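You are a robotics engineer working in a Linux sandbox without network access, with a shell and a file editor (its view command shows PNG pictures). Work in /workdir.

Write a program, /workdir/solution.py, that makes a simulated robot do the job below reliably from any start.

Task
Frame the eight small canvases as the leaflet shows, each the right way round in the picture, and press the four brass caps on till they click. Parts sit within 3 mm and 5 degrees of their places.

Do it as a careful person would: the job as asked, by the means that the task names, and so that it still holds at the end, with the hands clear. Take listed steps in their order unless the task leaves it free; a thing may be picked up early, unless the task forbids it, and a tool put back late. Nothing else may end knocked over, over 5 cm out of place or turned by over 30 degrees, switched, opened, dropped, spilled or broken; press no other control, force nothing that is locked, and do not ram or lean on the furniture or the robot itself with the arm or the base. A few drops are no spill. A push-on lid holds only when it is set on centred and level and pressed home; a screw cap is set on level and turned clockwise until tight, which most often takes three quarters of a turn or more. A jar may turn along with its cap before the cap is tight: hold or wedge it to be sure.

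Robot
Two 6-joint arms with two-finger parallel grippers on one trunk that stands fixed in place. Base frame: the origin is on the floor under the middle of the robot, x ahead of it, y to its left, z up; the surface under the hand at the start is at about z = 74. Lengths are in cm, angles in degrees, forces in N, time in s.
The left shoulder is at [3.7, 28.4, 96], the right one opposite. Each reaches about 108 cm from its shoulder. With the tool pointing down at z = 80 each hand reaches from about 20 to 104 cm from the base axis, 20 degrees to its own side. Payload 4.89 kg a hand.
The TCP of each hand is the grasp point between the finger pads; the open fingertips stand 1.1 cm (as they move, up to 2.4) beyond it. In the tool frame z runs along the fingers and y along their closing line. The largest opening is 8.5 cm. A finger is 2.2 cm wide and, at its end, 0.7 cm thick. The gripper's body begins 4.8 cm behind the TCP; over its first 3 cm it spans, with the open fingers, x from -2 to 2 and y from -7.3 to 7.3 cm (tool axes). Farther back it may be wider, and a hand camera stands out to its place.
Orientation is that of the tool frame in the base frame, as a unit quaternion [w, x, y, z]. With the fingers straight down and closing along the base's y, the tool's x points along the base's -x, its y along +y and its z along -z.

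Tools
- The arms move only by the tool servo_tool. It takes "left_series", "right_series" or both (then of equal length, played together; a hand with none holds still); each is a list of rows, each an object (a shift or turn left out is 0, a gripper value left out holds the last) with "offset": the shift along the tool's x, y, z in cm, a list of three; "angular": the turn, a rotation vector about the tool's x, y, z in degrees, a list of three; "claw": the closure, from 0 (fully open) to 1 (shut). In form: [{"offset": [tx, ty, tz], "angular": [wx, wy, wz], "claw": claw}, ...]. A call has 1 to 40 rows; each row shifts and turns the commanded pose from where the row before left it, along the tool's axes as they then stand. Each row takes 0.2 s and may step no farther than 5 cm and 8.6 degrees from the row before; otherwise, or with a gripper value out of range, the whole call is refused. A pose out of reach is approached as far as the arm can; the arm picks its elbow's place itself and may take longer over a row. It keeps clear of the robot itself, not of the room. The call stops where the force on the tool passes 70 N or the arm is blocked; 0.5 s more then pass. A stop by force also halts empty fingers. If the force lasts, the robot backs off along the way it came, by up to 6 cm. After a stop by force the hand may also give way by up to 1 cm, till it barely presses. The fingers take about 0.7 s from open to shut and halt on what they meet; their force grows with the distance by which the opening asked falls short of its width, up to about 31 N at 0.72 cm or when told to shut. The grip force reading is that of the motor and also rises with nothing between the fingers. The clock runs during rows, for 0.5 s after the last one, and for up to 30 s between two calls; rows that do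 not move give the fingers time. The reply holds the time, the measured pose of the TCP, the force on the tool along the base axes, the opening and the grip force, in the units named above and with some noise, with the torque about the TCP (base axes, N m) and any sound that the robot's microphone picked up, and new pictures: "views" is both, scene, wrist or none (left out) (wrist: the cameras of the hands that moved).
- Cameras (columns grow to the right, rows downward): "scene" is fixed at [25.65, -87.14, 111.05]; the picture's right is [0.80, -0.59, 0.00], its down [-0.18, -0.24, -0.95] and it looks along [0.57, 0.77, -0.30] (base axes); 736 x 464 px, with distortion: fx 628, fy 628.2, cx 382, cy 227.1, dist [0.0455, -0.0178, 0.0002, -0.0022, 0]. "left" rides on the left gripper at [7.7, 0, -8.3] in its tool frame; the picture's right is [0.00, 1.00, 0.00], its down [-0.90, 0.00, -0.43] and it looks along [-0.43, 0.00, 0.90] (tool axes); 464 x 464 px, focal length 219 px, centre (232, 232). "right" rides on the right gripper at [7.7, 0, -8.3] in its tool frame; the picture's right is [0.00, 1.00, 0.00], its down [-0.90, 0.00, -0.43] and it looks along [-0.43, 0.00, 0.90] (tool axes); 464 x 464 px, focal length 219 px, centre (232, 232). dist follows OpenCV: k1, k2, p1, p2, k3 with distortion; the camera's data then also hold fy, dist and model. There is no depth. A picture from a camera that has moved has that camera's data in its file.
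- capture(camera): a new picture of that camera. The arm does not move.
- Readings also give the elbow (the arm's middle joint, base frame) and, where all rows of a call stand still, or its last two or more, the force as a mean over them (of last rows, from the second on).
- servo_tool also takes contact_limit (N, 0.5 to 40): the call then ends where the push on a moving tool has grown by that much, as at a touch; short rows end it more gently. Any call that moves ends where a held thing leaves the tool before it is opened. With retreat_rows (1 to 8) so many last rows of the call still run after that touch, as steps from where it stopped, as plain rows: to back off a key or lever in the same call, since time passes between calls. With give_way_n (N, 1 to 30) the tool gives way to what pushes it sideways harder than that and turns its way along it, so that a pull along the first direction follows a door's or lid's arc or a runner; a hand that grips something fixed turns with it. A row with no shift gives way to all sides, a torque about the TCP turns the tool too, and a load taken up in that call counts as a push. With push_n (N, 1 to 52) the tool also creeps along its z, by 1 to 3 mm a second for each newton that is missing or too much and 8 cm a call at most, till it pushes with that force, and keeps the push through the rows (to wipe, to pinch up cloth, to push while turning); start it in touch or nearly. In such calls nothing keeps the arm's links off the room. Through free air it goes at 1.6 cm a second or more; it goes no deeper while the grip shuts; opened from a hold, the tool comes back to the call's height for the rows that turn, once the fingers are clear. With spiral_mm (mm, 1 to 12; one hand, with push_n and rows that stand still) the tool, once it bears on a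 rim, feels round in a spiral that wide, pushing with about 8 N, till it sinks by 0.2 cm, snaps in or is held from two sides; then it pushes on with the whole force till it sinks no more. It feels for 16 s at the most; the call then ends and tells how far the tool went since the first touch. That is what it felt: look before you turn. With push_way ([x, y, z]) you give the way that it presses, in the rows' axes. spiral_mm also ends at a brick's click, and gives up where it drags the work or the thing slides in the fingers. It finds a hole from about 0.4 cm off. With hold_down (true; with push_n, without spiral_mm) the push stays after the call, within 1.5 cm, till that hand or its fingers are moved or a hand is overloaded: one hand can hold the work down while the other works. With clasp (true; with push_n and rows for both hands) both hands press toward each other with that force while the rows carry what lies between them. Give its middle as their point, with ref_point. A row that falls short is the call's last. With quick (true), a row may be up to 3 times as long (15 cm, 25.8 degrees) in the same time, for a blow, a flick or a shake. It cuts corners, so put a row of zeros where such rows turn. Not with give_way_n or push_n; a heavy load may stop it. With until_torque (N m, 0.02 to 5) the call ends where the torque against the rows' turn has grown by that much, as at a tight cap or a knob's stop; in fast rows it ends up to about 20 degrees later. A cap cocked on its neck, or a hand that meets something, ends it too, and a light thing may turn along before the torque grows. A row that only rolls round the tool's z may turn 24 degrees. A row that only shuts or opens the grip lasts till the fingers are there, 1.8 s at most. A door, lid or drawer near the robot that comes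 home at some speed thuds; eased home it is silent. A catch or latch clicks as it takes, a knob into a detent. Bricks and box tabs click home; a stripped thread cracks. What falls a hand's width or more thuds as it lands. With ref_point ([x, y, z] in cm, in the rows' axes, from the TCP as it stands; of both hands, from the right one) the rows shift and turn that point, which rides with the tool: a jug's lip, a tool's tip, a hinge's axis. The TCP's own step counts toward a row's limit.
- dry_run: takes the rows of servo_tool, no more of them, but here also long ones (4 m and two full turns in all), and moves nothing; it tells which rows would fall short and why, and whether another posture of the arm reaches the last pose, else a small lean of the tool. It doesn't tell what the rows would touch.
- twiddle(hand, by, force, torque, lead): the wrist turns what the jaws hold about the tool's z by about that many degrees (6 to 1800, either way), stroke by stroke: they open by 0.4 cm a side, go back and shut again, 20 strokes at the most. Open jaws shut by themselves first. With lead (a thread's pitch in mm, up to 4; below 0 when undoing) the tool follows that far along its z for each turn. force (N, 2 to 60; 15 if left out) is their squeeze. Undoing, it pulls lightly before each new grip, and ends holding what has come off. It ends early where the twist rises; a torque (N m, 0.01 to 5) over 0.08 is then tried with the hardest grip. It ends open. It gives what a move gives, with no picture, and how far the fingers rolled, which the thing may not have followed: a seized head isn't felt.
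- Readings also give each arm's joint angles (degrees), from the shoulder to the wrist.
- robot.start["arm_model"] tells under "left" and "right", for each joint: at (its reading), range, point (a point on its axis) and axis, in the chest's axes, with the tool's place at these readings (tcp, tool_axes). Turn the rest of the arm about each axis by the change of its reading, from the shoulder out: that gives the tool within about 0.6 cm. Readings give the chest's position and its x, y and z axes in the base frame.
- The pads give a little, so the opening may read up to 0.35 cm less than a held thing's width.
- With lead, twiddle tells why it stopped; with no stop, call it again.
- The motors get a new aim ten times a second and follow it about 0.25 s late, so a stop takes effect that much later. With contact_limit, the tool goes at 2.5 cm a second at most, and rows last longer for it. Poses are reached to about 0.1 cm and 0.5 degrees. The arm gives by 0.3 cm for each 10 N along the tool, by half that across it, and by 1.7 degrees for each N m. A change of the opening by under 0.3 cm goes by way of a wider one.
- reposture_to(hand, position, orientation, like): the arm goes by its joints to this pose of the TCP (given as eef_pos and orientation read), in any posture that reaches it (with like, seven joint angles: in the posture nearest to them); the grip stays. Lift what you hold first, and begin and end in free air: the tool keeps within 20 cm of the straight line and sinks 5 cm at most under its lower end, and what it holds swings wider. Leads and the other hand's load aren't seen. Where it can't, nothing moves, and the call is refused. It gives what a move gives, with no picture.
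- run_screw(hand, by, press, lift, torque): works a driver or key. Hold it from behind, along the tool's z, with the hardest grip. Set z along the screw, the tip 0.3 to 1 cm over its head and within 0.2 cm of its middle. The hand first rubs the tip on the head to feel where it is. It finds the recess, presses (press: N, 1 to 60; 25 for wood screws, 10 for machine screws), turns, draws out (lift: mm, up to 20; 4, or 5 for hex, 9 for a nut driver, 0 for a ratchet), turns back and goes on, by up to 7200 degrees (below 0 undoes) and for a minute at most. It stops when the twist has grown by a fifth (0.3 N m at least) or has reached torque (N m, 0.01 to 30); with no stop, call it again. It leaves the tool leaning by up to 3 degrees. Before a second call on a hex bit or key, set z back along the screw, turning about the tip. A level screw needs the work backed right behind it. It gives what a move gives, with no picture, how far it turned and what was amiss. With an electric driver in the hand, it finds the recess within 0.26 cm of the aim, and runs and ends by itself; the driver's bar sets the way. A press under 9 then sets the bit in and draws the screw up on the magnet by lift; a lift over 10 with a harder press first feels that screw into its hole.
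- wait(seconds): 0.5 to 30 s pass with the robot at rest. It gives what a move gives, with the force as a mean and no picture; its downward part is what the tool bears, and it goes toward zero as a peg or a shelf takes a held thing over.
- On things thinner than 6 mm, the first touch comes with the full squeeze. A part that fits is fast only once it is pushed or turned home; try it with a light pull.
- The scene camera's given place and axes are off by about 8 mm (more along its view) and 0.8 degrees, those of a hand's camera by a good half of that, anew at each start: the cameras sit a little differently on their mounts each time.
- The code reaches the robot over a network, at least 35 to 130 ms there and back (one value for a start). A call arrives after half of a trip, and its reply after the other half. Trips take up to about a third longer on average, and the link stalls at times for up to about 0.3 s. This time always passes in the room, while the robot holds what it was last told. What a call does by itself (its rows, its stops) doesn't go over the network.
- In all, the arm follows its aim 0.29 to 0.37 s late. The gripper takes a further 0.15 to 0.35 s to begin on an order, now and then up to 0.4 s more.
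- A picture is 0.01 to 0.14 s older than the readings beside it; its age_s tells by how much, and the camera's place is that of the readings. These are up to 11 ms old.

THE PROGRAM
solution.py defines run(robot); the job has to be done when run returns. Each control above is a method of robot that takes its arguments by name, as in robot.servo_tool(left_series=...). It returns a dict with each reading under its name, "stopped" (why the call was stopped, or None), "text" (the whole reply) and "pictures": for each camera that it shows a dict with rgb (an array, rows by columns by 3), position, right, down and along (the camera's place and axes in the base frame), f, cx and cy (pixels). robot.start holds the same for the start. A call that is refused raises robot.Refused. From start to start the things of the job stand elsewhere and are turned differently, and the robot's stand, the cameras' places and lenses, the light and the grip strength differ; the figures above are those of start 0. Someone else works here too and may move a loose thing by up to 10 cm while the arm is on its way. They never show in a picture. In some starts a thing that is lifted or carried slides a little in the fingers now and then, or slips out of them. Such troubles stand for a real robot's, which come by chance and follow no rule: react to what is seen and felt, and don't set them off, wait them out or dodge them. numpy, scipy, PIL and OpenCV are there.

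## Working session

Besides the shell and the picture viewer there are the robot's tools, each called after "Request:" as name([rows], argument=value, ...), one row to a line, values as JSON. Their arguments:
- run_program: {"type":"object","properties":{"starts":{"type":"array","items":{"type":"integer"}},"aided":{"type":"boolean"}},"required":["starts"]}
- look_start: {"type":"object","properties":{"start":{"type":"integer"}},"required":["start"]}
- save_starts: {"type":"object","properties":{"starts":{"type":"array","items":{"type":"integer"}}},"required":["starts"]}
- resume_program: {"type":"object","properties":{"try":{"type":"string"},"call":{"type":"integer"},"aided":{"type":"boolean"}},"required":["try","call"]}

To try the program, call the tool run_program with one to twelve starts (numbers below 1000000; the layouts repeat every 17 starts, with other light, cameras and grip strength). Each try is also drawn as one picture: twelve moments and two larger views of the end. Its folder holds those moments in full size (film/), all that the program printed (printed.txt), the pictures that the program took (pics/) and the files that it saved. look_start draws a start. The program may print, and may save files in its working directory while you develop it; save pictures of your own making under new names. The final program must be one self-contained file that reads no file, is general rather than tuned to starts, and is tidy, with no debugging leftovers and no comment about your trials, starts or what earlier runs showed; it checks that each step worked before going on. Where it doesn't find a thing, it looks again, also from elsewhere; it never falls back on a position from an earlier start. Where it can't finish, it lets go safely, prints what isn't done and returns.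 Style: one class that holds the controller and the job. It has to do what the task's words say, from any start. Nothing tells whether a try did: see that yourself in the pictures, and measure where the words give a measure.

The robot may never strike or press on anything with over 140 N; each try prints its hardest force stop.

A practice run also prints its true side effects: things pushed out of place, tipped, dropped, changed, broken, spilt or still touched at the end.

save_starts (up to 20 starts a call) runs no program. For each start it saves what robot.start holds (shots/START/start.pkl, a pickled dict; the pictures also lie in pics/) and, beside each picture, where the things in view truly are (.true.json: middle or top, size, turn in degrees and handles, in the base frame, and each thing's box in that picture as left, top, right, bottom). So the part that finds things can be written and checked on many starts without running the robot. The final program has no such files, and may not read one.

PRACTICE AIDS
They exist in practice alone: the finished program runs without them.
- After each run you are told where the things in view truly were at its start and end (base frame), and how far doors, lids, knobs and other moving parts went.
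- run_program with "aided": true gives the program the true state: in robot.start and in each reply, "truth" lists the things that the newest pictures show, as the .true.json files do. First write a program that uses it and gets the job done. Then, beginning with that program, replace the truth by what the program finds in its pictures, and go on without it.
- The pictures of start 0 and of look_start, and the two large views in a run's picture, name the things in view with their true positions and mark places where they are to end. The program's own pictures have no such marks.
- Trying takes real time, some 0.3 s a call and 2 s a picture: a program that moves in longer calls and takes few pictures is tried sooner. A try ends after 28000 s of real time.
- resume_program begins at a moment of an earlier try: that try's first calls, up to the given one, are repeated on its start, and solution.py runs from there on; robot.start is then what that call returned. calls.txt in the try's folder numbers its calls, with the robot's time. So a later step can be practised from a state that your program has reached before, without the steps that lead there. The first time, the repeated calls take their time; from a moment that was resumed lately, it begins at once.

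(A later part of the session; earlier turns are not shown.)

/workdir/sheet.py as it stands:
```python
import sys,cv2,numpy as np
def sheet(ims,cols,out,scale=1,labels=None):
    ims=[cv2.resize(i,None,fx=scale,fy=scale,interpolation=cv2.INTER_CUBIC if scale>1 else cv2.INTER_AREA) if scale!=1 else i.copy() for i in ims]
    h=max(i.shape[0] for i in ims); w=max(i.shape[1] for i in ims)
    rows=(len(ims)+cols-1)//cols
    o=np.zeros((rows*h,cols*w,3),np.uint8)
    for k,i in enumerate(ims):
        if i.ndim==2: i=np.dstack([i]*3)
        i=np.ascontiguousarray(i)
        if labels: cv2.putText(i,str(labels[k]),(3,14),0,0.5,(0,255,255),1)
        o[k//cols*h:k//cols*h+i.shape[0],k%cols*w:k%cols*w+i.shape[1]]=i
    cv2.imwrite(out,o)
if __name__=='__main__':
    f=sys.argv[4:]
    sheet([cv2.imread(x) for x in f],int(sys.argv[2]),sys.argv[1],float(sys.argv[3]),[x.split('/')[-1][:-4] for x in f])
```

```bash
cd /workdir; ls runs | tail; for s in 0 3; do echo "== $s"; grep -n -A45 '=====cap' runs/014_start$s/log.txt | cut -c1-170 | head -95; done
```

```text
011_start0
012_start0
012_start1
012_start10
012_start3
012_start5
013_start5
014_start0
014_start3
014_start4
== 0
112: 406 #210 =====cap
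113- 406 #210 plan cap (88.07 -42.16 74.00 y0.95 t0.0) right (0, 0, 0) place (-14.45 -10.55 3.39 y0.00 t0.0) spot None 1.7s
114- 412 #211     fit  cap v57 sup 1.00 n 34 d [-.02 .01 0 0 0 1.85]
115- 413 #212     fit  cap v58 sup 1.00 n 34 d [0 -.02 0 0 0 -.96]
116- 417 #215   servo  err [0 0 0 0 0 0] F [.16 -.18 -.02] T [.01 0 -.04] gap 1.69
117- 424 #218     fit  cap v59 sup 0.50 n 15 d [-.01 0 0 0 0 0]
118- 424 #218     fit  cap v59 sup 0.50 n 14 d [-.06 .02 .07 0 0 0]
119- 428 #221 CAP cmd 1.01 [-.04 -.05 .99] F [.16 -.10 -.19]
120- 430 #222 CAP cmd 0.86 [-.03 -.05 .89] F [-.24 -.07 -.14]
121- 431 #223 CAP cmd 0.71 [-.07 0 .71] F [-.20 1.10 .25]
122- 433 #224 CAP cmd 0.56 [-.07 .01 .59] F [.03 -.15 -.11]
123- 434 #225 CAP cmd 0.41 [-.07 .01 .39] F [-.49 -.10 -.29]
124- 436 #226 CAP cmd 0.26 [-.07 .02 .30] F [-.12 -.08 .14]
125- 437 #227 CAP cmd 0.11 [-.03 -.01 .29] F [-1.04 -.23 3.42]
126- 439 #228 CAP cmd -0.04 [0 0 .28] F [-1.86 -.87 7.48]
127- 440 #229   servo left 0.37 err [.03 .03 -.37 .05 .12 -.26] F [-3.77 -1.63 10.3] T [-.07 .05 .03] gap 1.69 heard: snap
128- 440 #229 CAP cmd -0.19 [-.03 .04 .18] F [-3.77 -1.63 10.3]
129- 442 #230   servo left 0.51 err [.04 .02 -.51 -.14 -.05 -.26] F [-3.89 .70 15.0] T [.01 .06 .01] gap 1.69
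130- 442 #230 CAP cmd -0.34 [-.03 .03 .17] F [-3.89 .70 15.0]
131- 444 #231 CAP cmd -0.49 [0 0 -.03] F [-3.80 1.01 17.4]
132- 445 #232 CAP cmd -0.64 [.03 .01 -.15] F [-5.23 .28 21.4]
133- 447 #233   servo left 0.64 err [-.01 .01 -.64 0 -.13 -.26] F [-7.26 -1.36 27.1] T [-.11 .09 .03] gap 1.63
134- 447 #233 CAP cmd -0.79 [.02 0 -.15] F [-7.26 -1.36 27.1]
135- 448 #234   servo left 0.78 err [-.02 .02 -.78 .03 -.24 -.12] F [-9.23 -1.77 41.4] T [-.07 .19 .18] gap 1.63
136- 448 #234 CAP cmd -0.94 [.03 .01 -.16] F [-9.23 -1.77 41.4]
137- 448 #234 let go (-14.48 -10.53 3.23 y135.12 t0.2)
138- 452 #236   servo left -2.41 err [.05 -.11 2.41 -.02 .47 .47] F [.50 -.10 .30] T [-.01 .02 .01] gap 2.06
139- 454 #237 released cap (67.38 10.53 77.23 y46.91 t0.2) TRUE [67.4, 10.5] z77.5 y-12.0 t0 board (78.36 -3.61 74.00 y-88.22 t0.0)
140: 454 #237 =====cap
141- 454 #237 plan cap (109.01 -34.29 74.00 y0.92 t0.0) right (0, -42, 0) place (14.45 -10.55 3.39 y0.00 t0.0) spot None 0.8s
142- 462 #238     fit  cap v61 sup 1.00 n 34 d [-.02 .01 0 0 0 2.93]
143- 464 #239     fit  cap v62 sup 1.00 n 32 d [-.01 0 0 0 0 -3.07]
144- 468 #242   servo  err [0 0 0 0 0 0] F [.03 .16 -.01] T [-.04 .01 0] gap 1.64
145- 475 #245     fit  cap v63 sup 1.00 n 20 d [0 -.01 -.18 0 0 0]
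146- 479 #248 CAP cmd 1.01 [-.10 -.01 1.05] F [-.08 -.04 -.19]
147- 481 #249 CAP cmd 0.86 [-.10 .02 .79] F [-.07 .50 -.04]
148- 482 #250 CAP cmd 0.71 [-.08 .02 .69] F [.03 .29 -.14]
149- 484 #251 CAP cmd 0.56 [-.02 .03 .56] F [2.49 1.61 .68]
150- 486 #252 CAP cmd 0.41 [-.05 .03 .27] F [.37 .31 .48]
151- 487 #253 CAP cmd 0.26 [-.06 .02 .27] F [-.16 .06 2.78]
152- 489 #254 CAP cmd 0.11 [-.03 .02 .26] F [.73 -.72 5.02]
153- 490 #255   servo left 0.20 err [.11 .02 -.17 .28 -.02 .06] F [.89 -1.21 8.77] T [-.02 .07 -.01] gap 1.64 heard: snap
154- 490 #255 CAP cmd -0.04 [-.03 -.02 .16] F [.89 -1.21 8.77]
155- 492 #256 CAP cmd -0.19 [-.03 -.03 .16] F [2.04 -3.04 12.0]
156- 493 #257 CAP cmd -0.34 [-.04 -.03 .08] F [2.41 -.98 17.6]
157- 495 #258 CAP cmd -0.49 [0 -.01 -.10] F [-.03 -2.73 20.6]
158- 496 #259 CAP cmd -0.64 [0 0 -.11] F [-2.84 -1.94 27.1]
159- 498 #260   servo left 0.67 err [.44 0 -.51 -.02 .27 -.04] F [-2.87 -.44 35.1] T [.17 .33 .01] gap 1.64
160- 498 #260 CAP cmd -0.79 [0 0 -.12] F [-2.87 -.44 35.1]
161- 498 #260 let go (14.45 -10.55 3.27 y-134.98 t0.2)
162- 502 #262   servo left -0.97 err [-.51 .05 .84 .12 -.12 .12] F [.20 -.20 .50] T [.04 -.02 0] gap 2.06
163- 503 #263 released cap (68.20 -18.36 77.27 y136.69 t0.2) TRUE [68.3, -18.4] z77.5 y-150.0 t0 board (78.32 -3.61 74.00 y-88.33 t0.0)
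164- 503 #263     fit  board v64 sup 0.62 n 270 d [-.03 .02 0 0 0 .17]
165: 503 #263 =====cap
166- 503 #263 Traceback (most recent call last):
167-  File "/workdir/dev/dbg.py", line 61, in run
168-    import exp; getattr(exp,'go',lambda d:d.work())(d)
169-                ~~~~~~~~~~~~~~~~~~~~~~~~~~~~~~~~~~~^^^
170-  File "/workdir/dev/exp.py", line 34, in go
171:    for k in range(12,16): d.log('=====cap'); cap(d,d.parts[k])
172-                                              ~~~^^^^^^^^^^^^^^
173-  File "/workdir/dev/exp.py", line 19, in cap
174-    plan=d.pick(part); held=d.held; hand=held.hand
175-  File "/workdir/dev/src.py", line 1104, in pick
176-    plan = self.plan(part)
177-  File "/workdir/dev/dbg.py", line 49, in plan
178-    t=time.time(); r=super().plan(part); s.log('plan',part.name,P(part.pose),r.hand,r.grip.style,'place',P(r.place),'spot',P(r.spot),'%.1fs'%(time.time()-t)); return 
179-                     ~~~~~~~~~~~~^^^^^^
180-  File "/workdir/dev/src.py", line 992, in plan
181-    raise RuntimeError('no grip reaches it')
182-RuntimeError: no grip reaches it
183-
184- 503 #263 END real 715s cpu 46s
== 3
277:1063 #468 =====cap
278-1063 #468 plan cap (92.68 -19.24 74.00 y-2.14 t0.0) right (0, 6, 0) place (14.45 -10.55 3.39 y0.00 t0.0) spot None 1.0s
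279-1069 #469     fit  cap v240 sup 1.00 n 34 d [.01 .07 0 0 0 1.67]
280-1071 #470     fit  cap v241 sup 1.00 n 36 d [-.02 -.01 0 0 0 .82]
281-1075 #473   servo  err [0 0 0 0 0 0] F [.03 -.06 .10] T [.03 .01 -.01] gap 1.67
282-1081 #476     fit  cap v242 sup 0.50 n 14 d [.03 .02 0 0 0 0]
283-1081 #476     fit  cap v242 sup 0.50 n 14 d [.02 .03 .01 0 0 0]
284-1081 #476     fit  board v242 sup 1.00 n 72 d [-.01 .12 0 0 0 -.10]
285-1085 #479 CAP cmd 1.01 [-.06 .02 1.01] F [-.04 .30 -.47]
286-1086 #480 CAP cmd 0.86 [-.07 0 .87] F [-.85 -.27 1.76]
287-1088 #481 CAP cmd 0.71 [-.07 -.01 .84] F [-4.02 -.26 4.95]
288-1090 #482 CAP cmd 0.56 [-.02 .02 .77] F [-3.59 0 7.29]
289-1091 #483 CAP cmd 0.41 [-.07 -.03 .29] F [-3.07 .90 2.80]
290-1093 #484 CAP cmd 0.26 [-.07 0 .25] F [-3.48 -.89 4.78]
291-1095 #485 CAP cmd 0.11 [-.09 0 .20] F [-5.20 -.54 7.35]
292-1096 #486 CAP cmd -0.04 [-.08 0 .15] F [-6.14 -.87 11.2]
293-1098 #487   servo left 0.24 err [.02 .02 -.24 -.26 .14 -.19] F [-6.60 -.85 13.4] T [-.02 .13 .02] gap 1.64 heard: snap
294-1098 #487 CAP cmd -0.19 [-.06 .01 .05] F [-6.60 -.85 13.4]
295-1100 #488 CAP cmd -0.34 [-.01 .05 -.15] F [-6.56 1.43 14.3]
296-1101 #489 CAP cmd -0.49 [-.01 .05 -.17] F [-6.58 1.86 17.0]
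297-1103 #490 CAP cmd -0.64 [.01 .05 -.19] F [-9.16 .08 22.1]
298-1104 #491   servo left 0.59 err [-.08 .03 -.58 -.45 -.02 -.07] F [-7.97 -1.17 27.9] T [.04 .30 .07] gap 1.64
299-1104 #491 CAP cmd -0.79 [.01 .06 -.20] F [-7.97 -1.17 27.9]
300-1106 #492   servo left 0.74 err [-.11 -.01 -.73 -.57 -.04 -.17] F [-9.52 -2.64 35.9] T [.07 .38 .04] gap 1.64
301-1106 #492 CAP cmd -0.94 [.03 .03 -.20] F [-9.52 -2.64 35.9]
302-1106 #492 let go (14.42 -10.53 3.19 y95.23 t0.5)
303-1110 #494   servo left -1.68 err [.12 -.15 1.67 .36 -.04 -.02] F [.40 .30 .60] T [.02 .05 .02] gap 2.1
304-1113 #495 released cap (67.44 -4.26 77.19 y7.90 t0.5) TRUE [67.3, -4.3] z77.5 y-81.0 t0 board (77.28 10.63 74.00 y-87.34 t0.0)
305:1113 #495 =====cap
306-1113 #495 plan cap (90.74 -24.02 74.00 y-1.17 t0.0) right (0, 6, 0) place (-14.45 -10.55 3.39 y0.00 t0.0) spot None 0.7s
307-1116 #496     fit  cap v244 sup 1.00 n 34 d [0 .06 0 0 0 1.37]
308-1118 #497     fit  cap v245 sup 1.00 n 36 d [.01 0 0 0 0 -1.35]
309-1122 #500   servo  err [0 0 0 0 0 0] F [.04 .07 -.06] T [.03 0 0] gap 1.65
310-1129 #503     fit  cap v246 sup 0.50 n 14 d [.08 .01 0 0 0 0]
311-1129 #503     fit  cap v246 sup 0.50 n 14 d [.01 .02 .09 0 0 0]
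312-1133 #506 CAP cmd 1.01 [.09 .05 .96] F [.01 -.32 -.41]
313-1135 #507 CAP cmd 0.86 [.04 -.01 .95] F [-1.49 .90 1.84]
314-1136 #508 CAP cmd 0.71 [-.01 .05 .88] F [-1.89 -.35 3.34]
315-1138 #509 CAP cmd 0.56 [-.02 .06 .81] F [-2.73 -1.61 6.99]
316-1140 #510 CAP cmd 0.41 [-.01 .08 .24] F [-3.23 -2.28 2.70]
317-1141 #511 CAP cmd 0.26 [-.01 .09 .23] F [-3.67 -2.37 3.58]
318-1143 #512 CAP cmd 0.11 [-.01 .09 .23] F [-4.18 -2.35 5.35]
319-1145 #513 CAP cmd -0.04 [0 .09 .21] F [-4.69 -3.81 8.54]
320-1146 #514   servo left 0.27 err [.01 .06 -.27 -.25 -.30 .18] F [-6.32 -2.59 10.5] T [-.05 .13 -.01] gap 1.65 heard: snap
321-1146 #514 CAP cmd -0.19 [-.02 .07 .08] F [-6.32 -2.59 10.5]
322-1148 #515 CAP cmd -0.34 [-.02 .07 .06] F [-7.48 -.37 13.3]
323-1150 #516 CAP cmd -0.49 [.08 .08 -.20] F [-7.70 -.47 15.6]
324-1151 #517 CAP cmd -0.64 [.09 .07 -.20] F [-6.60 2.78 18.4]
325-1153 #518   servo left 0.59 err [-.11 .06 -.58 -.24 -.66 .03] F [-7.21 2.13 23.4] T [-.10 .16 -.03] gap 1.65
326-1153 #518 CAP cmd -0.79 [.09 .07 -.20] F [-7.21 2.13 23.4]
327-1154 #519   servo left 0.73 err [-.14 .05 -.72 -.31 -.81 .04] F [-9.46 2.84 28.5] T [-.13 .14 -.06] gap 1.65
328-1154 #519 CAP cmd -0.94 [.10 .07 -.21] F [-9.46 2.84 28.5]
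329-1156 #520   servo left 0.84 err [-.17 .08 -.83 .42 -.16 .11] F [-10.7 1.88 42.1] T [-.28 .17 -.11] gap 1.65
330-1156 #520 CAP cmd -1.09 [.09 .06 -.25] F [-10.7 1.88 42.1]
331-1156 #520 let go (-14.56 -10.52 3.14 y129.85 t0.4)
332-1160 #522   servo left -2.49 err [.22 -.23 2.48 -.06 .48 -.06] F [-1.70 4.40 1.50] T [.06 -.01 0] gap 2.18
333-1162 #523 released cap (66.08 24.63 77.14 y42.52 t0.4) TRUE [66.0, 24.5] z77.4 y-62.0 t0 board (77.26 10.58 74.00 y-87.33 t0.0)
334:1162 #523 =====cap
335-1162 #523 plan cap (102.43 -25.44 74.00 y-0.20 t0.0) right (0, 18, 0) place (14.45 10.55 3.39 y0.00 t0.0) spot None 0.6s
336-1167 #524     fit  cap v248 sup 1.00 n 36 d [.01 .11 0 0 0 .95]
337-1169 #525     fit  cap v249 sup 1.00 n 36 d [.05 .01 0 0 0 -1.11]
338-1174 #528   servo  err [0 0 0 0 0 0] F [-.25 -.05 .09] T [-.05 -.03 -.02] gap 1.67
339-1179 #531     fit  cap v250 sup 0.50 n 16 d [-.01 .01 0 0 0 0]
340-1179 #531     fit  cap v250 sup 0.50 n 16 d [-.08 -.01 .06 0 0 0]
341-1179 #531     fit  board v250 sup 1.00 n 155 d [-.08 .01 0 0 0 -.04]
342-1183 #534 CAP cmd 1.01 [.01 -.03 1.00] F [-.03 .01 -.33]
343-1185 #535 CAP cmd 0.86 [.12 .03 .89] F [-.03 .07 -.30]
344-1186 #536 CAP cmd 0.71 [.05 .01 .71] F [.48 -.67 .50]
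345-1188 #537 CAP cmd 0.56 [.05 0 .61] F [-.18 -.16 .01]
346-1190 #538 CAP cmd 0.41 [.01 -.02 .39] F [.90 .06 -.21]
347-1191 #539 CAP cmd 0.26 [0 -.02 .35] F [1.87 -1.47 .57]
348-1193 #540 CAP cmd 0.11 [.02 0 .24] F [1.23 -.73 2.23]
349-1195 #541 CAP cmd -0.04 [.03 0 .23] F [0 -1.13 5.21]
350-1196 #542 CAP cmd -0.19 [.02 -.01 .23] F [.90 -.21 7.98]
351-1198 #543   servo left 0.48 err [-.15 -.03 -.46 .05 -.45 -.08] F [-.59 -2.33 10.9] T [-.11 -.05 .02] gap 1.67 heard: snap
352-1198 #543 CAP cmd -0.34 [.03 -.02 .15] F [-.59 -2.33 10.9]
353-1200 #544   servo left 0.56 err [-.15 -.03 -.54 .10 -.79 -.09] F [.04 -2.77 15.3] T [-.03 -.12 .01] gap 1.67
354-1200 #544 CAP cmd -0.49 [.03 -.03 .08] F [.04 -2.77 15.3]
355-1201 #545 CAP cmd -0.64 [.04 -.02 -.25] F [.51 -2.29 15.8]
356-1203 #546 CAP cmd -0.79 [.04 -.02 -.26] F [-.96 -3.10 20.4]
357-1204 #547   servo left 0.66 err [-.19 -.03 -.63 -.12 -.82 -.05] F [-1.82 -3.83 25.5] T [.02 .03 .01] gap 1.67
358-1204 #547 CAP cmd -0.94 [.04 -.02 -.27] F [-1.82 -3.83 25.5]
359-1206 #548   servo left 0.78 err [-.26 -.03 -.74 -.32 -.26 0] F [-6.74 -7.82 38.2] T [.08 .23 .06] gap 1.67
360-1206 #548 CAP cmd -1.09 [.04 -.01 -.31] F [-6.74 -7.82 38.2]
361-1206 #548 let go (14.46 10.59 3.08 y90.10 t0.4)
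362-1210 #550   servo left -2.33 err [.77 .16 2.21 .20 .96 -.01] F [.90 .60 -.50] T [-.01 .01 -.03] gap 2.09
363-1212 #551 released cap (88.46 -3.33 77.08 y2.75 t0.4) TRUE [67.3, -4.4] z77.5 y-81.0 t0 board (77.22 10.62 74.00 y-87.35 t0.0)
364:1212 #551 =====cap
365-1212 #551 plan cap (105.87 -19.45 74.00 y0.51 t0.0) right (0, -42, 0) place (-14.45 10.55 3.39 y0.00 t0.0) spot None 0.4s
366-1220 #552     fit  cap v252 sup 1.00 n 34 d [0 .08 0 0 0 3.23]
367-1222 #553     fit  cap v253 sup 0.92 n 32 d [.09 .08 0 0 0 .83]
368-1227 #556   servo  err [0 0 0 0 0 0] F [0 .09 .51] T [.01 .01 -.02] gap 1.64
369-1233 #559     fit  cap v254 sup 0.40 n 10 d [-.09 -.06 0 0 0 0]
370-1233 #559     fit  cap v254 sup 0.40 n 10 d [-.11 -.08 .03 0 0 0]
371-1237 #562 CAP cmd 1.01 [-.01 .10 .99] F [.10 .08 -.30]
```

```bash
cd /workdir; sed -n '371,400p' runs/014_start3/log.txt | cut -c1-170; echo; grep -n '=====' runs/014_start4/log.txt; grep -n -B1 -A1 'snap\|released cap' runs/014_start4/log.txt | cut -c1-170; tail -40 runs/014_start4/log.txt | cut -c1-170
```

```text
1237 #562 CAP cmd 1.01 [-.01 .10 .99] F [.10 .08 -.30]
1239 #563 CAP cmd 0.86 [-.03 .10 .88] F [.62 .05 .52]
1240 #564 CAP cmd 0.71 [0 .07 .64] F [.73 -.63 -.24]
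1242 #565 CAP cmd 0.56 [0 .07 .66] F [.62 -.69 -.44]
1244 #566 CAP cmd 0.41 [.01 .07 .43] F [.35 -.31 -.07]
1245 #567 CAP cmd 0.26 [-.01 .06 .29] F [-.11 -.14 .89]
1247 #568 CAP cmd 0.11 [.01 .02 .28] F [-.28 .58 3.25]
1249 #569 CAP cmd -0.04 [.03 .03 .27] F [-.45 -.48 5.99]
1250 #570 CAP cmd -0.19 [.09 .07 .27] F [-.86 -.32 8.70]
1252 #571   servo left 0.48 err [.35 0 -.34 .32 .63 .15] F [-1.09 -.33 10.9] T [.03 -.05 .04] gap 1.64 heard: snap
1252 #571 CAP cmd -0.34 [.04 .05 .15] F [-1.09 -.33 10.9]
1254 #572 CAP cmd -0.49 [.04 .05 .13] F [-.77 1.13 16.6]
1255 #573 CAP cmd -0.64 [.08 .05 -.08] F [-3.81 -.75 18.4]
1257 #574   servo left 0.68 err [.48 0 -.48 .32 1.12 -.06] F [-2.40 .49 22.5] T [.10 -.10 .01] gap 1.64
1257 #574 CAP cmd -0.79 [.07 .05 -.09] F [-2.40 .49 22.5]
1258 #575   servo left 0.82 err [.57 0 -.59 -.03 1.39 -.13] F [-3.17 -2.34 27.7] T [.08 -.14 -.01] gap 1.64
1258 #575 CAP cmd -0.94 [.08 .05 -.09] F [-3.17 -2.34 27.7]
1260 #576   servo left 0.95 err [.66 0 -.68 -.06 1.60 -.31] F [-4.67 -2.99 33.3] T [.02 -.23 .04] gap 1.64
1260 #576 CAP cmd -1.09 [.09 .05 -.11] F [-4.67 -2.99 33.3]
1260 #576 let go (-14.52 10.63 3.28 y105.19 t1.6)
1264 #578   servo left -1.76 err [-1.16 -.05 1.32 -.07 -.71 -.04] F [3.50 4.20 9.50] T [.01 -.21 .06] gap 2.08
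1266 #579 released cap (87.17 25.62 77.28 y17.84 t1.6) TRUE [87.0, 25.5] z77.4 y-87.0 t0 board (77.22 10.62 74.00 y-87.35 t0.0)
1266 #579     fit  board v255 sup 0.81 n 100 d [.05 -.12 0 0 0 .17]
1273 #581   servo left 1.04 err [.05 .30 -1.04 .11 .92 .11] F [.30 -.50 .20] T [-.01 0 -.04] gap 8.51
1273 #581 END real 1677s cpu 113s

52: 309 #169 ===== long rail
61: 336 #184 ===== short rail
71: 365 #199 ===== short rail
116: 501 #290 =====cap
146: 551 #318 =====cap
174: 596 #345 =====cap
204: 641 #373 =====cap
240:    for k in range(12,16): d.log('=====cap'); cap(d,d.parts[k])
132- 537 #309 CAP cmd -0.19 [.07 .05 .09] F [-3.90 -3.14 9.67]
133: 538 #310   servo left 0.25 err [-.12 .02 -.22 -.18 -.52 -.10] F [-3.48 -2.16 11.4] T [.01 .03 -.01] gap 1.64 heard: snap
134- 538 #310 CAP cmd -0.34 [.07 .05 -.09] F [-3.48 -2.16 11.4]
--
144- 550 #317   servo left -2.37 err [.76 -.13 2.25 -.12 .81 -.06] F [1.20 1.40 2.70] T [-.01 -.04 .04] gap 2.08
145: 551 #318 released cap (66.16 11.03 77.17 y17.30 t0.5) TRUE [66.0, 10.9] z77.5 y136.0 t0 board (80.03 -0.23 74.00 y-2.52 t0.0)
146- 551 #318 =====cap
--
160- 581 #336 CAP cmd -0.04 [-.06 0 .24] F [-5.48 -3.37 9.68]
161: 582 #337   servo left 0.21 err [.02 -.03 -.21 .06 .36 .14] F [-4.79 -3.24 9.40] T [-.04 .08 .03] gap 1.7 heard: snap
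162- 582 #337 CAP cmd -0.19 [-.03 -.03 .02] F [-4.79 -3.24 9.40]
--
172- 594 #344   servo left -2.14 err [0 .10 2.14 0 0 0] F [-.20 -.50 .70] T [-.02 0 -.01] gap 2.08
173: 596 #345 released cap (65.24 -10.12 77.26 y17.36 t0.3) TRUE [65.2, -10.2] z77.5 y84.0 t0 board (80.09 -0.19 74.00 y-2.48 t0.0)
174- 596 #345 =====cap
--
188- 625 #363 CAP cmd -0.04 [.01 -.02 .25] F [-.41 -.29 5.58]
189: 627 #364   servo left 0.32 err [-.13 -.01 -.29 0 -.47 -.15] F [-.83 -.61 8.75] T [.06 -.03 -.01] gap 1.7 heard: snap
190- 627 #364 CAP cmd -0.19 [.02 -.01 .14] F [-.83 -.61 8.75]
--
201- 639 #372   servo left -2.36 err [.85 -.01 2.21 .63 1.00 .13] F [6.20 -.40 3.00] T [.03 -.11 -.09] gap 2.08
202: 641 #373 released cap (94.04 -11.31 77.20 y12.18 t0.6) TRUE [97.9, -17.6] z74.0 y-50.0 t0 board (80.10 -0.06 74.00 y-2.94 t0.0)
203- 641 #373     fit  board v78 sup 0.97 n 250 d [-.57 -.13 0 0 0 -.75]
 658 #378     fit  cap v82 sup 1.00 n 68 d [.04 .02 0 0 0 -1.28]
 658 #378 found cap (97.94 -17.57 74.00 y-1.28 t0.0) TRUE [97.9, -17.6] z74.0 y-50.0 t0
 658 #378 plan cap (97.94 -17.57 74.00 y-1.28 t0.0) right (0, -30, 0) place (14.45 10.55 3.39 y0.00 t0.0) spot None 0.6s
 665 #379     fit  cap v83 sup 1.00 n 32 d [-.02 -.01 0 0 0 -1.04]
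 666 #380     fit  cap v84 sup 0.50 n 24 d [-.01 0 0 0 0 0]
 668 #381 SEARCH cap (97.92 -17.58 74.00 y-1.28 t0.0) TRUE [97.9, -17.6] z74.0 y-50.0 t0
 675 #383     fit  cap v85 sup 1.00 n 68 d [-.01 .03 0 0 0 -1.33]
 675 #383 found cap (97.91 -17.56 74.00 y-1.33 t0.0) TRUE [97.9, -17.6] z74.0 y-50.0 t0
 675 #383 plan cap (97.91 -17.56 74.00 y-1.33 t0.0) right (0, -30, 0) place (14.45 10.55 3.39 y0.00 t0.0) spot None 0.8s
 682 #384     fit  cap v87 sup 1.00 n 32 d [0 -.01 0 0 0 -2.16]
 684 #385     fit  cap v88 sup 0.50 n 24 d [0 -.02 0 0 0 0]
 685 #386 SEARCH cap (97.92 -17.57 74.00 y-1.33 t0.0) TRUE [97.9, -17.6] z74.0 y-50.0 t0
 693 #388     fit  cap v90 sup 1.00 n 68 d [-.01 0 0 0 0 -.55]
 693 #388 found cap (97.91 -17.57 74.00 y-0.55 t0.0) TRUE [97.9, -17.6] z74.0 y-50.0 t0
 693 #388 plan cap (97.91 -17.57 74.00 y-0.55 t0.0) right (0, -30, 0) place (14.45 10.55 3.39 y0.00 t0.0) spot None 0.5s
 700 #389     fit  cap v91 sup 1.00 n 32 d [.01 -.01 0 0 0 -1.23]
 701 #390     fit  cap v92 sup 0.50 n 24 d [-.02 -.01 0 0 0 0]
 702 #391 SEARCH cap (97.92 -17.58 74.00 y-0.55 t0.0) TRUE [97.9, -17.6] z74.0 y-50.0 t0
 710 #393     fit  cap v93 sup 1.00 n 68 d [.01 0 0 0 0 -1.63]
 710 #393 found cap (97.93 -17.58 74.00 y-1.63 t0.0) TRUE [97.9, -17.6] z74.0 y-50.0 t0
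 710 #393 plan cap (97.93 -17.58 74.00 y-1.63 t0.0) right (0, -30, 0) place (14.45 10.55 3.39 y0.00 t0.0) spot None 0.4s
 717 #394     fit  cap v95 sup 1.00 n 32 d [-.02 .02 0 0 0 1.01]
 718 #395     fit  cap v96 sup 0.50 n 24 d [.01 -.02 0 0 0 0]
 720 #396 SEARCH cap (97.91 -17.56 74.00 y-1.63 t0.0) TRUE [97.9, -17.6] z74.0 y-50.0 t0
 727 #398     fit  cap v97 sup 1.00 n 68 d [.01 -.02 0 0 0 -.56]
 727 #398 found cap (97.92 -17.58 74.00 y-0.56 t0.0) TRUE [97.9, -17.6] z74.0 y-50.0 t0
 727 #398 Traceback (most recent call last):
  File "/workdir/dev/dbg.py", line 61, in run
    import exp; getattr(exp,'go',lambda d:d.work())(d)
                ~~~~~~~~~~~~~~~~~~~~~~~~~~~~~~~~~~~^^^
  File "/workdir/dev/exp.py", line 34, in go
    for k in range(12,16): d.log('=====cap'); cap(d,d.parts[k])
                                              ~~~^^^^^^^^^^^^^^
  File "/workdir/dev/exp.py", line 19, in cap
    plan=d.pick(part); held=d.held; hand=held.hand
  File "/workdir/dev/src.py", line 1112, in pick
    raise RuntimeError('it keeps moving')
RuntimeError: it keeps moving

 727 #398 END real 1043s cpu 57s
```

```bash
cd /workdir; grep -n '=====\|RECOVER\|released' runs/014_start3/log.txt | head -30| cut -c1-200; 
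```

```text
8: 118 #34 ===== long rail
16: 161 #56 released long rail (66.56 10.12 75.10 y92.90 t0.0) TRUE [66.6, 10.1] z75.1 y93.0 t0 board (77.12 10.58 74.00 y-87.38 t0.0)
18: 161 #56 ===== long rail
32: 214 #81 released long rail (87.77 11.11 75.20 y-87.34 t0.0) TRUE [87.8, 11.1] z75.1 y-87.0 t0 board (77.18 10.62 74.00 y-87.33 t0.0)
99: 399 #191 released short rail (77.84 -3.88 75.06 y2.44 t0.0) TRUE [77.8, -3.9] z75.1 y3.0 t0 board (77.15 10.61 74.00 y-87.60 t0.0)
101: 399 #191 ===== short rail
146: 552 #261 RECOVER RuntimeError('it would not go home')
151: 568 #269 released short rail (78.12 -11.99 73.59 y-0.04 t0.3) TRUE [77.8, -3.9] z75.1 y3.0 t0 board (77.16 10.62 74.00 y-87.23 t0.0)
176: 660 #308 RECOVER RuntimeError('it is nowhere to be seen')
201: 762 #348 RECOVER RuntimeError('it is nowhere to be seen')
226: 863 #388 RECOVER RuntimeError('it is nowhere to be seen')
251: 964 #428 RECOVER RuntimeError('it is nowhere to be seen')
276:1063 #468 RECOVER RuntimeError('it is nowhere to be seen')
277:1063 #468 =====cap
304:1113 #495 released cap (67.44 -4.26 77.19 y7.90 t0.5) TRUE [67.3, -4.3] z77.5 y-81.0 t0 board (77.28 10.63 74.00 y-87.34 t0.0)
305:1113 #495 =====cap
333:1162 #523 released cap (66.08 24.63 77.14 y42.52 t0.4) TRUE [66.0, 24.5] z77.4 y-62.0 t0 board (77.26 10.58 74.00 y-87.33 t0.0)
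334:1162 #523 =====cap
363:1212 #551 released cap (88.46 -3.33 77.08 y2.75 t0.4) TRUE [67.3, -4.4] z77.5 y-81.0 t0 board (77.22 10.62 74.00 y-87.35 t0.0)
364:1212 #551 =====cap
392:1266 #579 released cap (87.17 25.62 77.28 y17.84 t1.6) TRUE [87.0, 25.5] z77.4 y-87.0 t0 board (77.22 10.62 74.00 y-87.35 t0.0)
```

```bash
cd /workdir; sed -n '101,156p' runs/014_start3/log.txt | cut -c1-190; echo; sed -n '52,116p' runs/014_start4/log.txt | cut -c1-190; cat dev/off.py dev/show.py
```

```text
 399 #191 ===== short rail
 399 #191 plan short rail (73.35 -25.93 74.00 y3.21 t0.0) left (0, 18, 0) place (-14.45 0.00 1.06 y90.00 t0.0) spot None 0.1s
 414 #197   servo  err [0 0 0 0 0 0] F [.01 .11 .02] T [0 0 -.03] gap 2.0
 421 #200     fit  short rail v53 sup 0.84 n 155 d [.01 0 .05 0 .09 .02]
 421 #200     fit  board v53 sup 0.58 n 202 d [-.02 -.01 0 0 0 .24]
 421 #200     fit  board v53 sup 0.58 n 201 d [-.02 0 0 0 0 .29]
 423 #201 SEARCH board (77.14 10.58 74.00 y-87.54 t0.0) TRUE [77.2, 10.6] z74.0 y-87.0 t0
 428 #203     fit  board v54 sup 0.07 n 915 d [.57 -.07 0 0 0 .38]
 428 #203     fit  board v54 sup 0.04 n 890 d [-.17 -.72 0 0 0 2.67]
 428 #203     fit  board v54 sup 0.25 n 1068 d [-.04 -.39 0 0 0 2.64]
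 428 #203     fit  board v54 sup 0.08 n 979 d [.14 -.56 0 0 0 -2.12]
 433 #204   servo left 0.20 err [.15 .40 -.22 .11 .04 -.01] F [-.22 .53 .38] T [.01 .01 0] gap 8.5 heard: thud
 454 #214     fit  board v60 sup 0.21 n 2531 d [-.17 .04 0 0 0 2.58]
 454 #214     fit  board v59 sup 0.05 n 2781 d [.52 .37 0 0 0 -1.39]
 454 #214     fit  board v60 sup 0.10 n 2572 d [.56 -.77 0 0 0 -1.54]
 454 #214     fit  board v60 sup 0.95 n 2537 d [-.09 .65 0 0 0 2.62]
 454 #214 found board (77.15 10.59 74.00 y-87.38 t0.0) TRUE [77.2, 10.6] z74.0 y-87.0 t0
 468 #218     fit  short rail v66 sup 0.08 n 191 d [-.05 .03 0 0 0 -.19]
 468 #218     fit  short rail v66 sup 0.12 n 189 d [-.27 .05 .07 0 3.77 -.91]
 473 #221   servo c4 left -0.04 err [-.04 0 .05 .06 -.24 -.10] F [-.40 -.80 -1.20] T [.04 0 .04] gap 8.5
 476 #222   servo c5 left 1.17 err [-.44 -.01 -1.09 -.05 -.13 -.08] F [.20 -2.00 1.40] T [.05 -.02 0] gap 8.5 TOUCH
 480 #224     fit  short rail v67 sup 0.08 n 191 d [-.06 .02 0 0 0 -.19]
 480 #224     fit  short rail v67 sup 0.13 n 189 d [-.28 .04 .05 0 3.72 -.92]
 485 #227   servo c4 left 0.04 err [.01 .06 -.05 .07 -.24 -.09] F [0 .10 .20] T [.01 .02 .04] gap 8.5
 488 #228   servo c5 left 1.17 err [-.36 .02 -1.11 -.03 -.13 .04] F [-.20 .10 1.90] T [.06 .03 -.02] gap 8.5 TOUCH
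 491 #230     fit  short rail v68 sup 0.08 n 191 d [-.04 .01 0 0 0 -.19]
 491 #230     fit  short rail v68 sup 0.14 n 190 d [-.22 .03 .04 0 3.79 -.93]
 497 #233   servo c4 left -0.10 err [-.12 -.16 .14 .09 -.13 -.01] F [-1.10 -.10 .10] T [0 .01 -.01] gap 8.5
 499 #234   servo c5 left 1.16 err [-.37 -.10 -1.10 -.25 -.25 .04] F [.60 -.60 1.30] T [.07 .01 .03] gap 8.5 TOUCH
 503 #236     fit  short rail v69 sup 0.07 n 190 d [-.06 -.02 0 0 0 -.29]
 503 #236     fit  short rail v69 sup 0.12 n 189 d [-.22 0 .05 0 3.44 -.99]
 509 #239   servo c4 left -0.11 err [.06 .02 .09 -.03 .11 .02] F [1.30 -.30 -.10] T [-.01 .03 -.02] gap 8.5
 511 #240   servo c5 left 1.14 err [-.30 -.01 -1.10 -.26 .22 .05] F [0 -1.00 1.50] T [.08 .03 .02] gap 8.5 TOUCH
 515 #242     fit  short rail v70 sup 0.07 n 190 d [-.10 .01 0 0 0 -.23]
 515 #242     fit  short rail v70 sup 0.12 n 190 d [-.29 .01 .01 0 3.68 -.97]
 520 #245   servo c4 left 0.03 err [.04 -.07 -.05 .41 -.23 -.18] F [0 .40 .50] T [-.01 -.01 0] gap 8.5
 523 #246   servo c5 left 1.17 err [-.32 .03 -1.13 .18 -.13 -.15] F [-.50 -1.00 1.60] T [.08 .02 0] gap 8.5 TOUCH
 527 #248     fit  short rail v71 sup 0.08 n 191 d [-.06 -.01 0 0 0 -.30]
 527 #248     fit  short rail v71 sup 0.14 n 190 d [-.24 .02 .11 0 3.53 -1.01]
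 533 #251   servo c4 left -0.02 err [.05 .07 0 -.05 0 -.13] F [.30 1.20 1.10] T [-.02 0 .02] gap 8.5
 535 #252   servo c5 left 1.13 err [-.23 .01 -1.11 -.15 .11 0] F [.30 -.70 2.00] T [.07 .01 .03] gap 8.5 TOUCH
 539 #254     fit  short rail v72 sup 0.07 n 191 d [-.08 -.01 0 0 0 -.29]
 539 #254     fit  short rail v72 sup 0.12 n 190 d [-.24 .01 .09 0 3.49 -.99]
 547 #259   servo c4 left 0.00 err [0 -.05 -.01 .07 .11 -.04] F [.30 .20 -.20] T [0 0 .03] gap 8.5
 550 #260   servo c5 left 1.15 err [-.39 -.02 -1.08 -.15 .11 -.01] F [0 -2.30 1.20] T [.07 .03 -.02] gap 8.5 TOUCH
 552 #261 RECOVER RuntimeError('it would not go home')
 559 #264     fit  short rail v73 sup 0.00 n 196 d [-.02 0 0 0 0 0]
 559 #264     fit  short rail v73 sup 0.04 n 196 d [.35 .04 .52 0 -1.87 .27]
 563 #266   servo c2.5 left 0.18 err [-.16 .03 -.14 .34 -.23 -.07] F [-.10 .80 -.40] T [-.01 -.02 0] gap 8.5
 563 #266 let go (22.63 -0.13 -0.41 y87.19 t0.3)
 568 #269 released short rail (78.12 -11.99 73.59 y-0.04 t0.3) TRUE [77.8, -3.9] z75.1 y3.0 t0 board (77.16 10.62 74.00 y-87.23 t0.0)
 568 #269 plan short rail (78.00 -12.00 74.00 y-0.00 t0.0) left (0, 6, 0) place (-14.45 0.00 1.06 y90.00 t0.0) spot None 0.2s
 570 #270     fit  short rail v75 sup 0.00 n 186 d [.21 -.44 0 0 0 -.88]
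 572 #271 SEARCH short rail (78.00 -12.00 74.00 y-0.00 t0.0) TRUE [77.8, -3.9] z75.1 y3.0 t0
 576 #273     fit  short rail v77 sup 0.12 n 102 d [.05 1.47 0 0 0 8.17]
 576 #273     fit  short rail v77 sup 0.07 n 104 d [-.02 -.43 0 0 0 -1.25]

 309 #169 ===== long rail
 309 #169 plan long rail (82.94 -22.62 74.00 y1.38 t0.0) right (0, 0, 0) place (0.00 10.55 1.06 y0.00 t0.0) spot None 0.2s
 317 #174   servo  err [0 0 0 0 0 0] F [.14 -.01 .26] T [.01 -.07 -.02] gap 2.02
 323 #177     fit  long rail v44 sup 1.00 n 83 d [.05 0 .06 0 .51 .08]
 328 #180   servo c4 left -0.08 err [-.06 .04 .08 -.01 -.18 -.01] F [-1.30 -3.00 -.40] T [-.10 .08 .06] gap 2.02
 332 #181   servo c5 left 0.68 err [-.04 .07 -.68 -.24 -.17 -.01] F [-.10 -.10 .50] T [-.01 -.05 -.01] gap 2.02 TOUCH
 332 #181 let go (0.05 10.64 1.26 y0.01 t0.2)
 336 #184 released long rail (80.48 10.32 75.26 y-2.56 t0.2) TRUE [80.4, 10.3] z75.1 y-3.0 t0 board (79.95 -0.30 74.00 y-2.57 t0.0)
 336 #184     fit brush long rail v45 sup 0.99 n 157 d [.05 .03 .20 -.10 .65 -.02]
 336 #184 ===== short rail
 336 #184 plan short rail (88.44 -43.62 74.00 y7.14 t0.0) right (0, 0, 0) place (-14.45 0.00 1.06 y90.00 t0.0) spot None 0.3s
 346 #189   servo  err [0 0 0 0 0 0] F [-.11 .16 .34] T [0 -.06 -.03] gap 1.99
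 353 #192     fit  short rail v48 sup 0.60 n 94 d [.01 -.01 0 0 0 0]
 353 #192     fit  short rail v48 sup 0.90 n 93 d [.07 .01 .15 0 .60 -.05]
 358 #195   servo c4 left 0.11 err [-.05 .06 -.11 .23 .05 .21] F [3.00 -.70 .50] T [-.04 -.01 .01] gap 1.99
 360 #196   servo c5 left 0.71 err [-.07 .05 -.71 -.01 .30 .21] F [1.10 .20 .40] T [-.11 -.02 .02] gap 1.99 TOUCH
 360 #196 let go (-14.49 0.05 1.26 y89.79 t0.2)
 365 #199 released short rail (65.49 0.41 75.26 y87.19 t0.2) TRUE [65.5, 0.3] z75.1 y-93.0 t0 board (79.96 -0.29 74.00 y-2.59 t0.0)
 365 #199     fit brush short rail v49 sup 0.79 n 156 d [-.02 .04 .15 -.08 .38 .03]
 365 #199 ===== short rail
 365 #199 plan short rail (77.67 -28.30 74.00 y177.07 t0.0) right (0, -36, 0) place (14.45 0.00 1.06 y90.00 t0.0) spot None 0.1s
 370 #200   servo left -0.10 err [2.91 -.79 2.24 -.21 .01 -.11] F [.90 -.10 -.10] T [.02 .02 0] gap 2.93 right hand out of reach, approached as far as the arm can: row 18 (row 18: joint 3 at
 370 #200     fit  short rail v50 sup 1.00 n 137 d [.04 .10 0 0 0 -.01]
 376 #204   servo  err [0 0 0 0 0 0] F [-.16 -.05 -.03] T [-.01 0 .02] gap 2.02
 382 #207     fit  short rail v52 sup 1.00 n 82 d [-.17 -.03 .42 0 1.52 .19]
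 387 #210   servo c4 left -0.10 err [-.08 -.04 .06 .24 .01 .12] F [-.40 .40 -1.00] T [.01 -.02 .01] gap 2.02
 389 #211   servo c5 left 1.16 err [.69 -.04 -.93 .34 -.09 .07] F [-.40 .70 1.80] T [.01 -.04 .01] gap 2.02 TOUCH
 393 #213     fit  short rail v53 sup 0.31 n 83 d [0 -.02 0 0 0 .07]
 393 #213     fit  short rail v53 sup 1.00 n 80 d [-.24 -.04 .48 0 5.11 .10]
 402 #220   servo c4 left -0.03 err [-.12 -.04 -.06 -.04 -.12 -.17] F [-.30 -3.20 .40] T [-.02 .02 .02] gap 2.02
 404 #221   servo c5 left 1.01 err [.60 .06 -.82 -.03 .04 -.17] F [.50 -.80 .20] T [-.01 -.01 0] gap 2.02 TOUCH
 408 #223     fit  short rail v54 sup 0.97 n 79 d [-.37 -.01 0 0 0 .12]
 408 #223     fit  short rail v54 sup 1.00 n 82 d [-.04 0 .05 0 2.18 .07]
 415 #229   servo c4 left 0.90 err [.56 -.03 -.70 -.11 .04 -.08] F [.30 0 1.20] T [.05 .01 0] gap 2.02 TOUCH
 418 #231     fit  short rail v55 sup 1.00 n 82 d [.33 0 .06 0 2.21 -.07]
 421 #234   servo c4 left 0.91 err [.59 .03 -.69 .20 .10 .24] F [.50 .30 .80] T [.10 .03 .04] gap 2.02 TOUCH
 424 #236     fit  short rail v56 sup 1.00 n 82 d [.33 0 .07 0 2.24 -.06]
 428 #239   servo c4 left 1.06 err [.71 -.06 -.78 -.15 .24 -.03] F [-.50 -.30 1.40] T [.15 .05 .02] gap 2.02 TOUCH
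 430 #241     fit  short rail v57 sup 1.00 n 81 d [.14 0 0 0 0 -.03]
 430 #241     fit  short rail v57 sup 1.00 n 80 d [.34 0 .05 0 1.42 -.03]
 434 #244   servo c4 left 0.93 err [.61 -.01 -.70 -.11 -.22 .07] F [.20 .60 -.10] T [.02 .02 .02] gap 2.02 TOUCH
 437 #246     fit  short rail v58 sup 1.00 n 80 d [.17 0 .07 0 1.82 -.08]
 442 #251   servo c4 left 0.89 err [.61 .02 -.65 -.13 -.12 -.06] F [0 -.30 .40] T [.08 .01 -.03] gap 2.02 TOUCH
 445 #253     fit  short rail v59 sup 1.00 n 80 d [.25 .01 .06 0 1.80 -.07]
 452 #259   servo c4 left 1.07 err [.70 .01 -.81 .07 .39 -.22] F [.10 .20 0] T [-.10 -.02 .03] gap 2.02 TOUCH
 453 #260 RECOVER RuntimeError('it would not go home')
 460 #263     fit  short rail v60 sup 1.00 n 87 d [.28 .02 -.07 0 .74 -.09]
 463 #265   servo c2.5 left 1.05 err [.72 .02 -.77 -.11 -.12 .16] F [.10 -.40 1.80] T [-.04 -.09 .01] gap 2.02 TOUCH
 463 #265 let go (-0.99 -23.88 0.45 y152.19 t0.0)
 466 #268   servo left -3.79 err [.02 -.10 5.03 -.02 -.14 -.04] F [-.50 -.50 .20] T [0 -.05 .01] gap 2.31 right hand out of reach, approached as far as the arm can: row 2 (row 2: joint 3 at 
 466 #268 released short rail (77.99 -23.97 74.45 y149.81 t0.0) TRUE [77.7, -23.8] z74.0 y-30.0 t0 board (79.97 -0.15 74.00 y-2.38 t0.0)
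 469 #270   servo left -5.80 err [.11 -.04 7.77 -.13 -.08 -.05] F [-.10 .60 .90] T [0 .02 .01] gap 3.1 right hand out of reach, approached as far as the arm can: row 1 (row 1: joint 3 at its
 469 #270 plan short rail (78.00 -24.00 74.00 y150.00 t0.0) right (0, -36, 0) place (14.45 0.00 1.06 y90.00 t0.0) spot None 0.2s
 470 #271   servo left -1.06 err [.02 -.09 1.33 -.29 1.27 0] F [-1.60 .90 -1.20] T [.01 .03 -.02] gap 2.91 right hand out of reach, approached as far as the arm can: row 1 (row 1: joint 3 at
 470 #271     fit  short rail v62 sup 1.00 n 186 d [.43 -.01 0 0 0 .27]
 476 #275   servo  err [0 0 0 0 0 0] F [-.14 -.08 .45] T [-.03 .01 0] gap 1.99
 481 #278     fit  short rail v64 sup 1.00 n 82 d [-.19 -.02 .39 0 1.54 -.02]
 486 #281   servo c4 left 0.45 err [.31 .12 -.34 .07 -.18 -.01] F [.40 0 1.10] T [.13 0 .04] gap 1.99 TOUCH
 489 #283     fit  short rail v65 sup 1.00 n 82 d [-.12 -.02 .40 0 1.70 .11]
 494 #286   servo c4 left -0.10 err [-.08 -.04 .06 -.12 .15 .05] F [.20 -.20 .10] T [.01 -.03 -.03] gap 1.99
 497 #287   servo c5 left 0.58 err [.38 .02 -.44 -.12 .15 .05] F [.10 -.30 .70] T [0 0 -.01] gap 1.99 TOUCH
 497 #287 let go (14.48 0.06 1.14 y89.88 t0.0)
 501 #290 released short rail (94.46 -0.75 75.14 y87.41 t0.0) TRUE [94.4, -0.8] z75.1 y-92.0 t0 board (79.99 -0.18 74.00 y-2.47 t0.0)
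 501 #290     fit brush short rail v66 sup 0.71 n 156 d [.07 -.01 .14 .08 .50 -.03]
 501 #290 =====cap
import os; os.environ['OMP_NUM_THREADS']='1'; os.environ['OPENBLAS_NUM_THREADS']='1'
import sys,pickle,time; sys.path.insert(0,'/workdir')
from src import *
from sheet import sheet
np.set_printoptions(precision=3,suppress=True,linewidth=170)
NOM=np.array([[0,1,0],[-.9023,0,-.4311],[-.4311,0,.9023]]).T
STARTS=[0,1,3,4,5,7,8,9,10,11,14,15]
def white_of(ims):
    px=np.concatenate([i[:250:4,::4].reshape(-1,3) for i in ims]).astype(float)
    b=px.min(1); m=b>0.75*np.percentile(b,95)
    return np.median(px[m],0)
def mkview(s,white,mount=np.eye(4),mode='tcp'):
    C=np.array([s['right'],s['down'],s['along']]).T; u,_,vt=np.linalg.svd(C); C=u@vt
    p=np.array(s['position'])
    if mode=='tcp': p=s['tcp']+C@NOM.T@np.array([7.7,0,-8.3])
    if mode=='tool': C=s['R']@NOM; p=s['tcp']+s['R']@np.array([7.7,0,-8.3])
    v=SimpleNamespace(hand=s['cam'],image=(s['rgb']/white).astype(np.float32),given=framed(p,C),focal=s['f'],centre=np.array([s['cx'],s['cy']])-.5,gap=s['gap'],tool=framed(s['tcp'],s['R']),truth=s['truth'],rgb=s['rgb'])
    v.pose=v.given@mount; v.clear=clear_of_hand(v); return v
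def load(st,mode='tcp'):
    S=pickle.load(open(f'/workdir/runs/008_start{st}/shots.pkl','rb')); V={}
    for h in SIDES:
        s=[x for x in S if x['cam']==h][:14]; w=white_of([x['rgb'] for x in s[:4]])
        V[h]=[mkview(x,w,mode=mode) for x in s]
    T={}
    for x in S:
        for t in x['truth'] or []: T[(t['name'],tuple(t['centre']))]=t
    return V,list(T.values())
def tpose(t): return flat(t['centre'][0],t['centre'][1],t['foot_top_z'][0],t['yaw'])
def draw(v,things,sc=1,mask=True):
    im=np.clip(v.image*215,0,255).astype(np.uint8)[...,::-1].copy()
    if mask: im[v.clear<.5,:2]//=2
    im=cv2.resize(im,None,fx=sc,fy=sc,interpolation=cv2.INTER_CUBIC)
    for t in things:
        P,px,n,st=outline(v,t,[o for o in things if o is not t])
        if not len(P): continue
        o,s=edge_offsets(v,px,n,st,2)
        for p,oo,ss in zip(px,o,s):
            x,y=np.round((p+.5)*sc-.5).astype(int); cv2.circle(im,(x,y),0 if sc<2 else 1,(0,255,0) if abs(oo)<1 and ss>.05 else (255,0,255),-1)
    return im

def calload(st):
    V,T=load(st); M,B=pickle.load(open('/workdir/dev/cal.pkl','rb'))[st]
    for h in SIDES:
        for v in V[h]: v.pose=v.given@M[h]
    b=new_board(); b.pose=B
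    return V,T,b
def thing_of(t):
    n=t['name']
    o=new_canvas(n.split()[0]) if 'canvas' in n else new_rail(n.split()[0]+' rail') if 'rail' in n else new_cap() if 'cap' in n else new_board()
    o.pose=tpose(t)
    if 'rail' in n and t['size'][0]<5: o.pose=o.pose@flat(yaw=90)
    return o
def rview(run,i):
    import glob
    d=pickle.load(open(glob.glob('/workdir/runs/%s/views/%03d.pkl'%(run.replace('s','_start') if 's' in run else run+'*',i))[0],'rb')); v=SimpleNamespace(**d)
    v.image=np.float32(v.rgb/v.white); v.clear=clear_of_hand(v); v.objs=[]; v.hp=None
    for k,(n,p,pl) in enumerate(v.things):
        o=new_board() if n=='board' else new_cap() if n=='cap' else new_rail(n) if 'rail' in n else new_canvas(n)
        o.pose=p; o.place=pl
        if v.held and v.held[0]==k-1:
            v.hp=o; o.pose=v.tool@v.held[1]
            if v.held[2] is not None: o.face=v.held[2]
        if p is not None: v.objs.append(o)
    v.all=v.objs; v.objs=[new_board(v.all[0].pose,[o for o in v.all if o.place is not None])]+[o for o in v.all[1:] if o.place is None] if v.all else []
    return v
def u8(im): return np.clip(im[...,::-1]*215,0,255).astype(np.uint8)
from off import *
ims=[];lab=[]
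sc=int(sys.argv[1])
for a in sys.argv[2:]:
    run,ids=a.split(':')
    for i in ids.split(','):
        v=rview(run,int(i)); ims.append(draw(v,v.objs,sc,False)[:370*sc]); lab.append(run+':'+i)
sheet(ims,min(len(ims),4//sc),'/workdir/v/a.png',1,lab)
```

```bash
cd /workdir/dev; python3 show.py 2 014s4:52,53,51,66; sed -n '1,52p' ../runs/014_start4/log.txt | grep -v EXP | cut -c1-190 | tail -24
```

```text
 198 #89   servo c4 left 0.04 err [0 .04 -.04 .22 .01 -.11] F [.40 .40 -1.50] T [0 .05 -.04] gap 2.0
 212 #100   servo c4 left -0.03 err [-.01 .01 .03 .22 .01 .27] F [.20 .50 -.80] T [-.01 .03 .05] gap 2.0
 215 #102     fit  long rail v33 sup 1.00 n 83 d [.02 0 -.02 0 .37 .06]
 226 #111   servo c4 left 0.52 err [-.08 -.06 -.52 .11 .01 -.23] F [.20 .40 .10] T [.05 .17 -.03] gap 2.0 TOUCH
 229 #113     fit  long rail v34 sup 1.00 n 83 d [.01 0 -.04 0 .50 -.04]
 240 #122   servo c4 left -0.08 err [-.04 -.06 .08 .34 .12 .08] F [-.10 .10 -.70] T [-.01 .02 -.11] gap 2.0
 243 #124     fit  long rail v35 sup 1.00 n 83 d [.02 -.02 -.04 0 .50 -.21]
 251 #129   servo c4 left 0.06 err [-.06 .03 -.06 -.02 -.33 -.06] F [.50 .80 -.80] T [.02 -.02 .14] gap 2.0
 254 #131     fit  long rail v36 sup 1.00 n 83 d [.02 .02 -.06 0 .65 .25]
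 265 #140   servo c4 left -0.00 err [-.01 -.04 0 .19 -.26 -.35] F [.50 -2.20 -2.10] T [-.02 .01 .18] gap 2.0
 268 #142     fit  long rail v37 sup 0.77 n 83 d [-.05 .01 0 0 0 .14]
 268 #142     fit  long rail v37 sup 1.00 n 83 d [-.02 .01 -.06 0 .85 .11]
 276 #148   servo c4 left 0.05 err [-.07 .05 -.05 -.15 -.09 .02] F [.30 3.60 .70] T [.10 .04 -.06] gap 2.0
 279 #150     fit  long rail v38 sup 1.00 n 84 d [-.01 -.02 -.05 0 .44 -.25]
 284 #153   servo c4 left 0.62 err [-.11 -.02 -.62 .19 -.21 -.04] F [.40 -.60 .20] T [-.02 -.15 -.02] gap 2.0 TOUCH
 286 #155     fit  long rail v39 sup 1.00 n 84 d [.01 0 -.06 0 .52 -.03]
 291 #158   servo c4 left 0.58 err [-.14 .04 -.58 -.27 -.20 -.06] F [2.10 .20 1.50] T [-.01 -.19 .04] gap 2.0 TOUCH
 295 #162     fit  long rail v40 sup 1.00 n 84 d [.01 0 -.05 0 .42 -.01]
 300 #165   servo c4 left 0.11 err [.05 .04 -.11 .07 -.09 -.06] F [3.00 .90 -.20] T [.03 -.06 -.02] gap 2.0
 304 #166   servo c5 left 0.66 err [.10 -.03 -.67 .19 -.09 -.06] F [0 -.60 0] T [.06 .04 0] gap 2.0 TOUCH
 304 #166 let go (-0.12 -10.58 1.23 y0.05 t0.0)
 309 #169 released long rail (79.48 -10.90 75.23 y-2.37 t0.0) TRUE [79.5, -10.9] z75.1 y-2.0 t0 board (80.05 -0.33 74.00 y-2.42 t0.0)
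 309 #169     fit brush long rail v41 sup 1.00 n 165 d [-.03 -.02 .24 -.11 .90 .22]
 309 #169 ===== long rail
```

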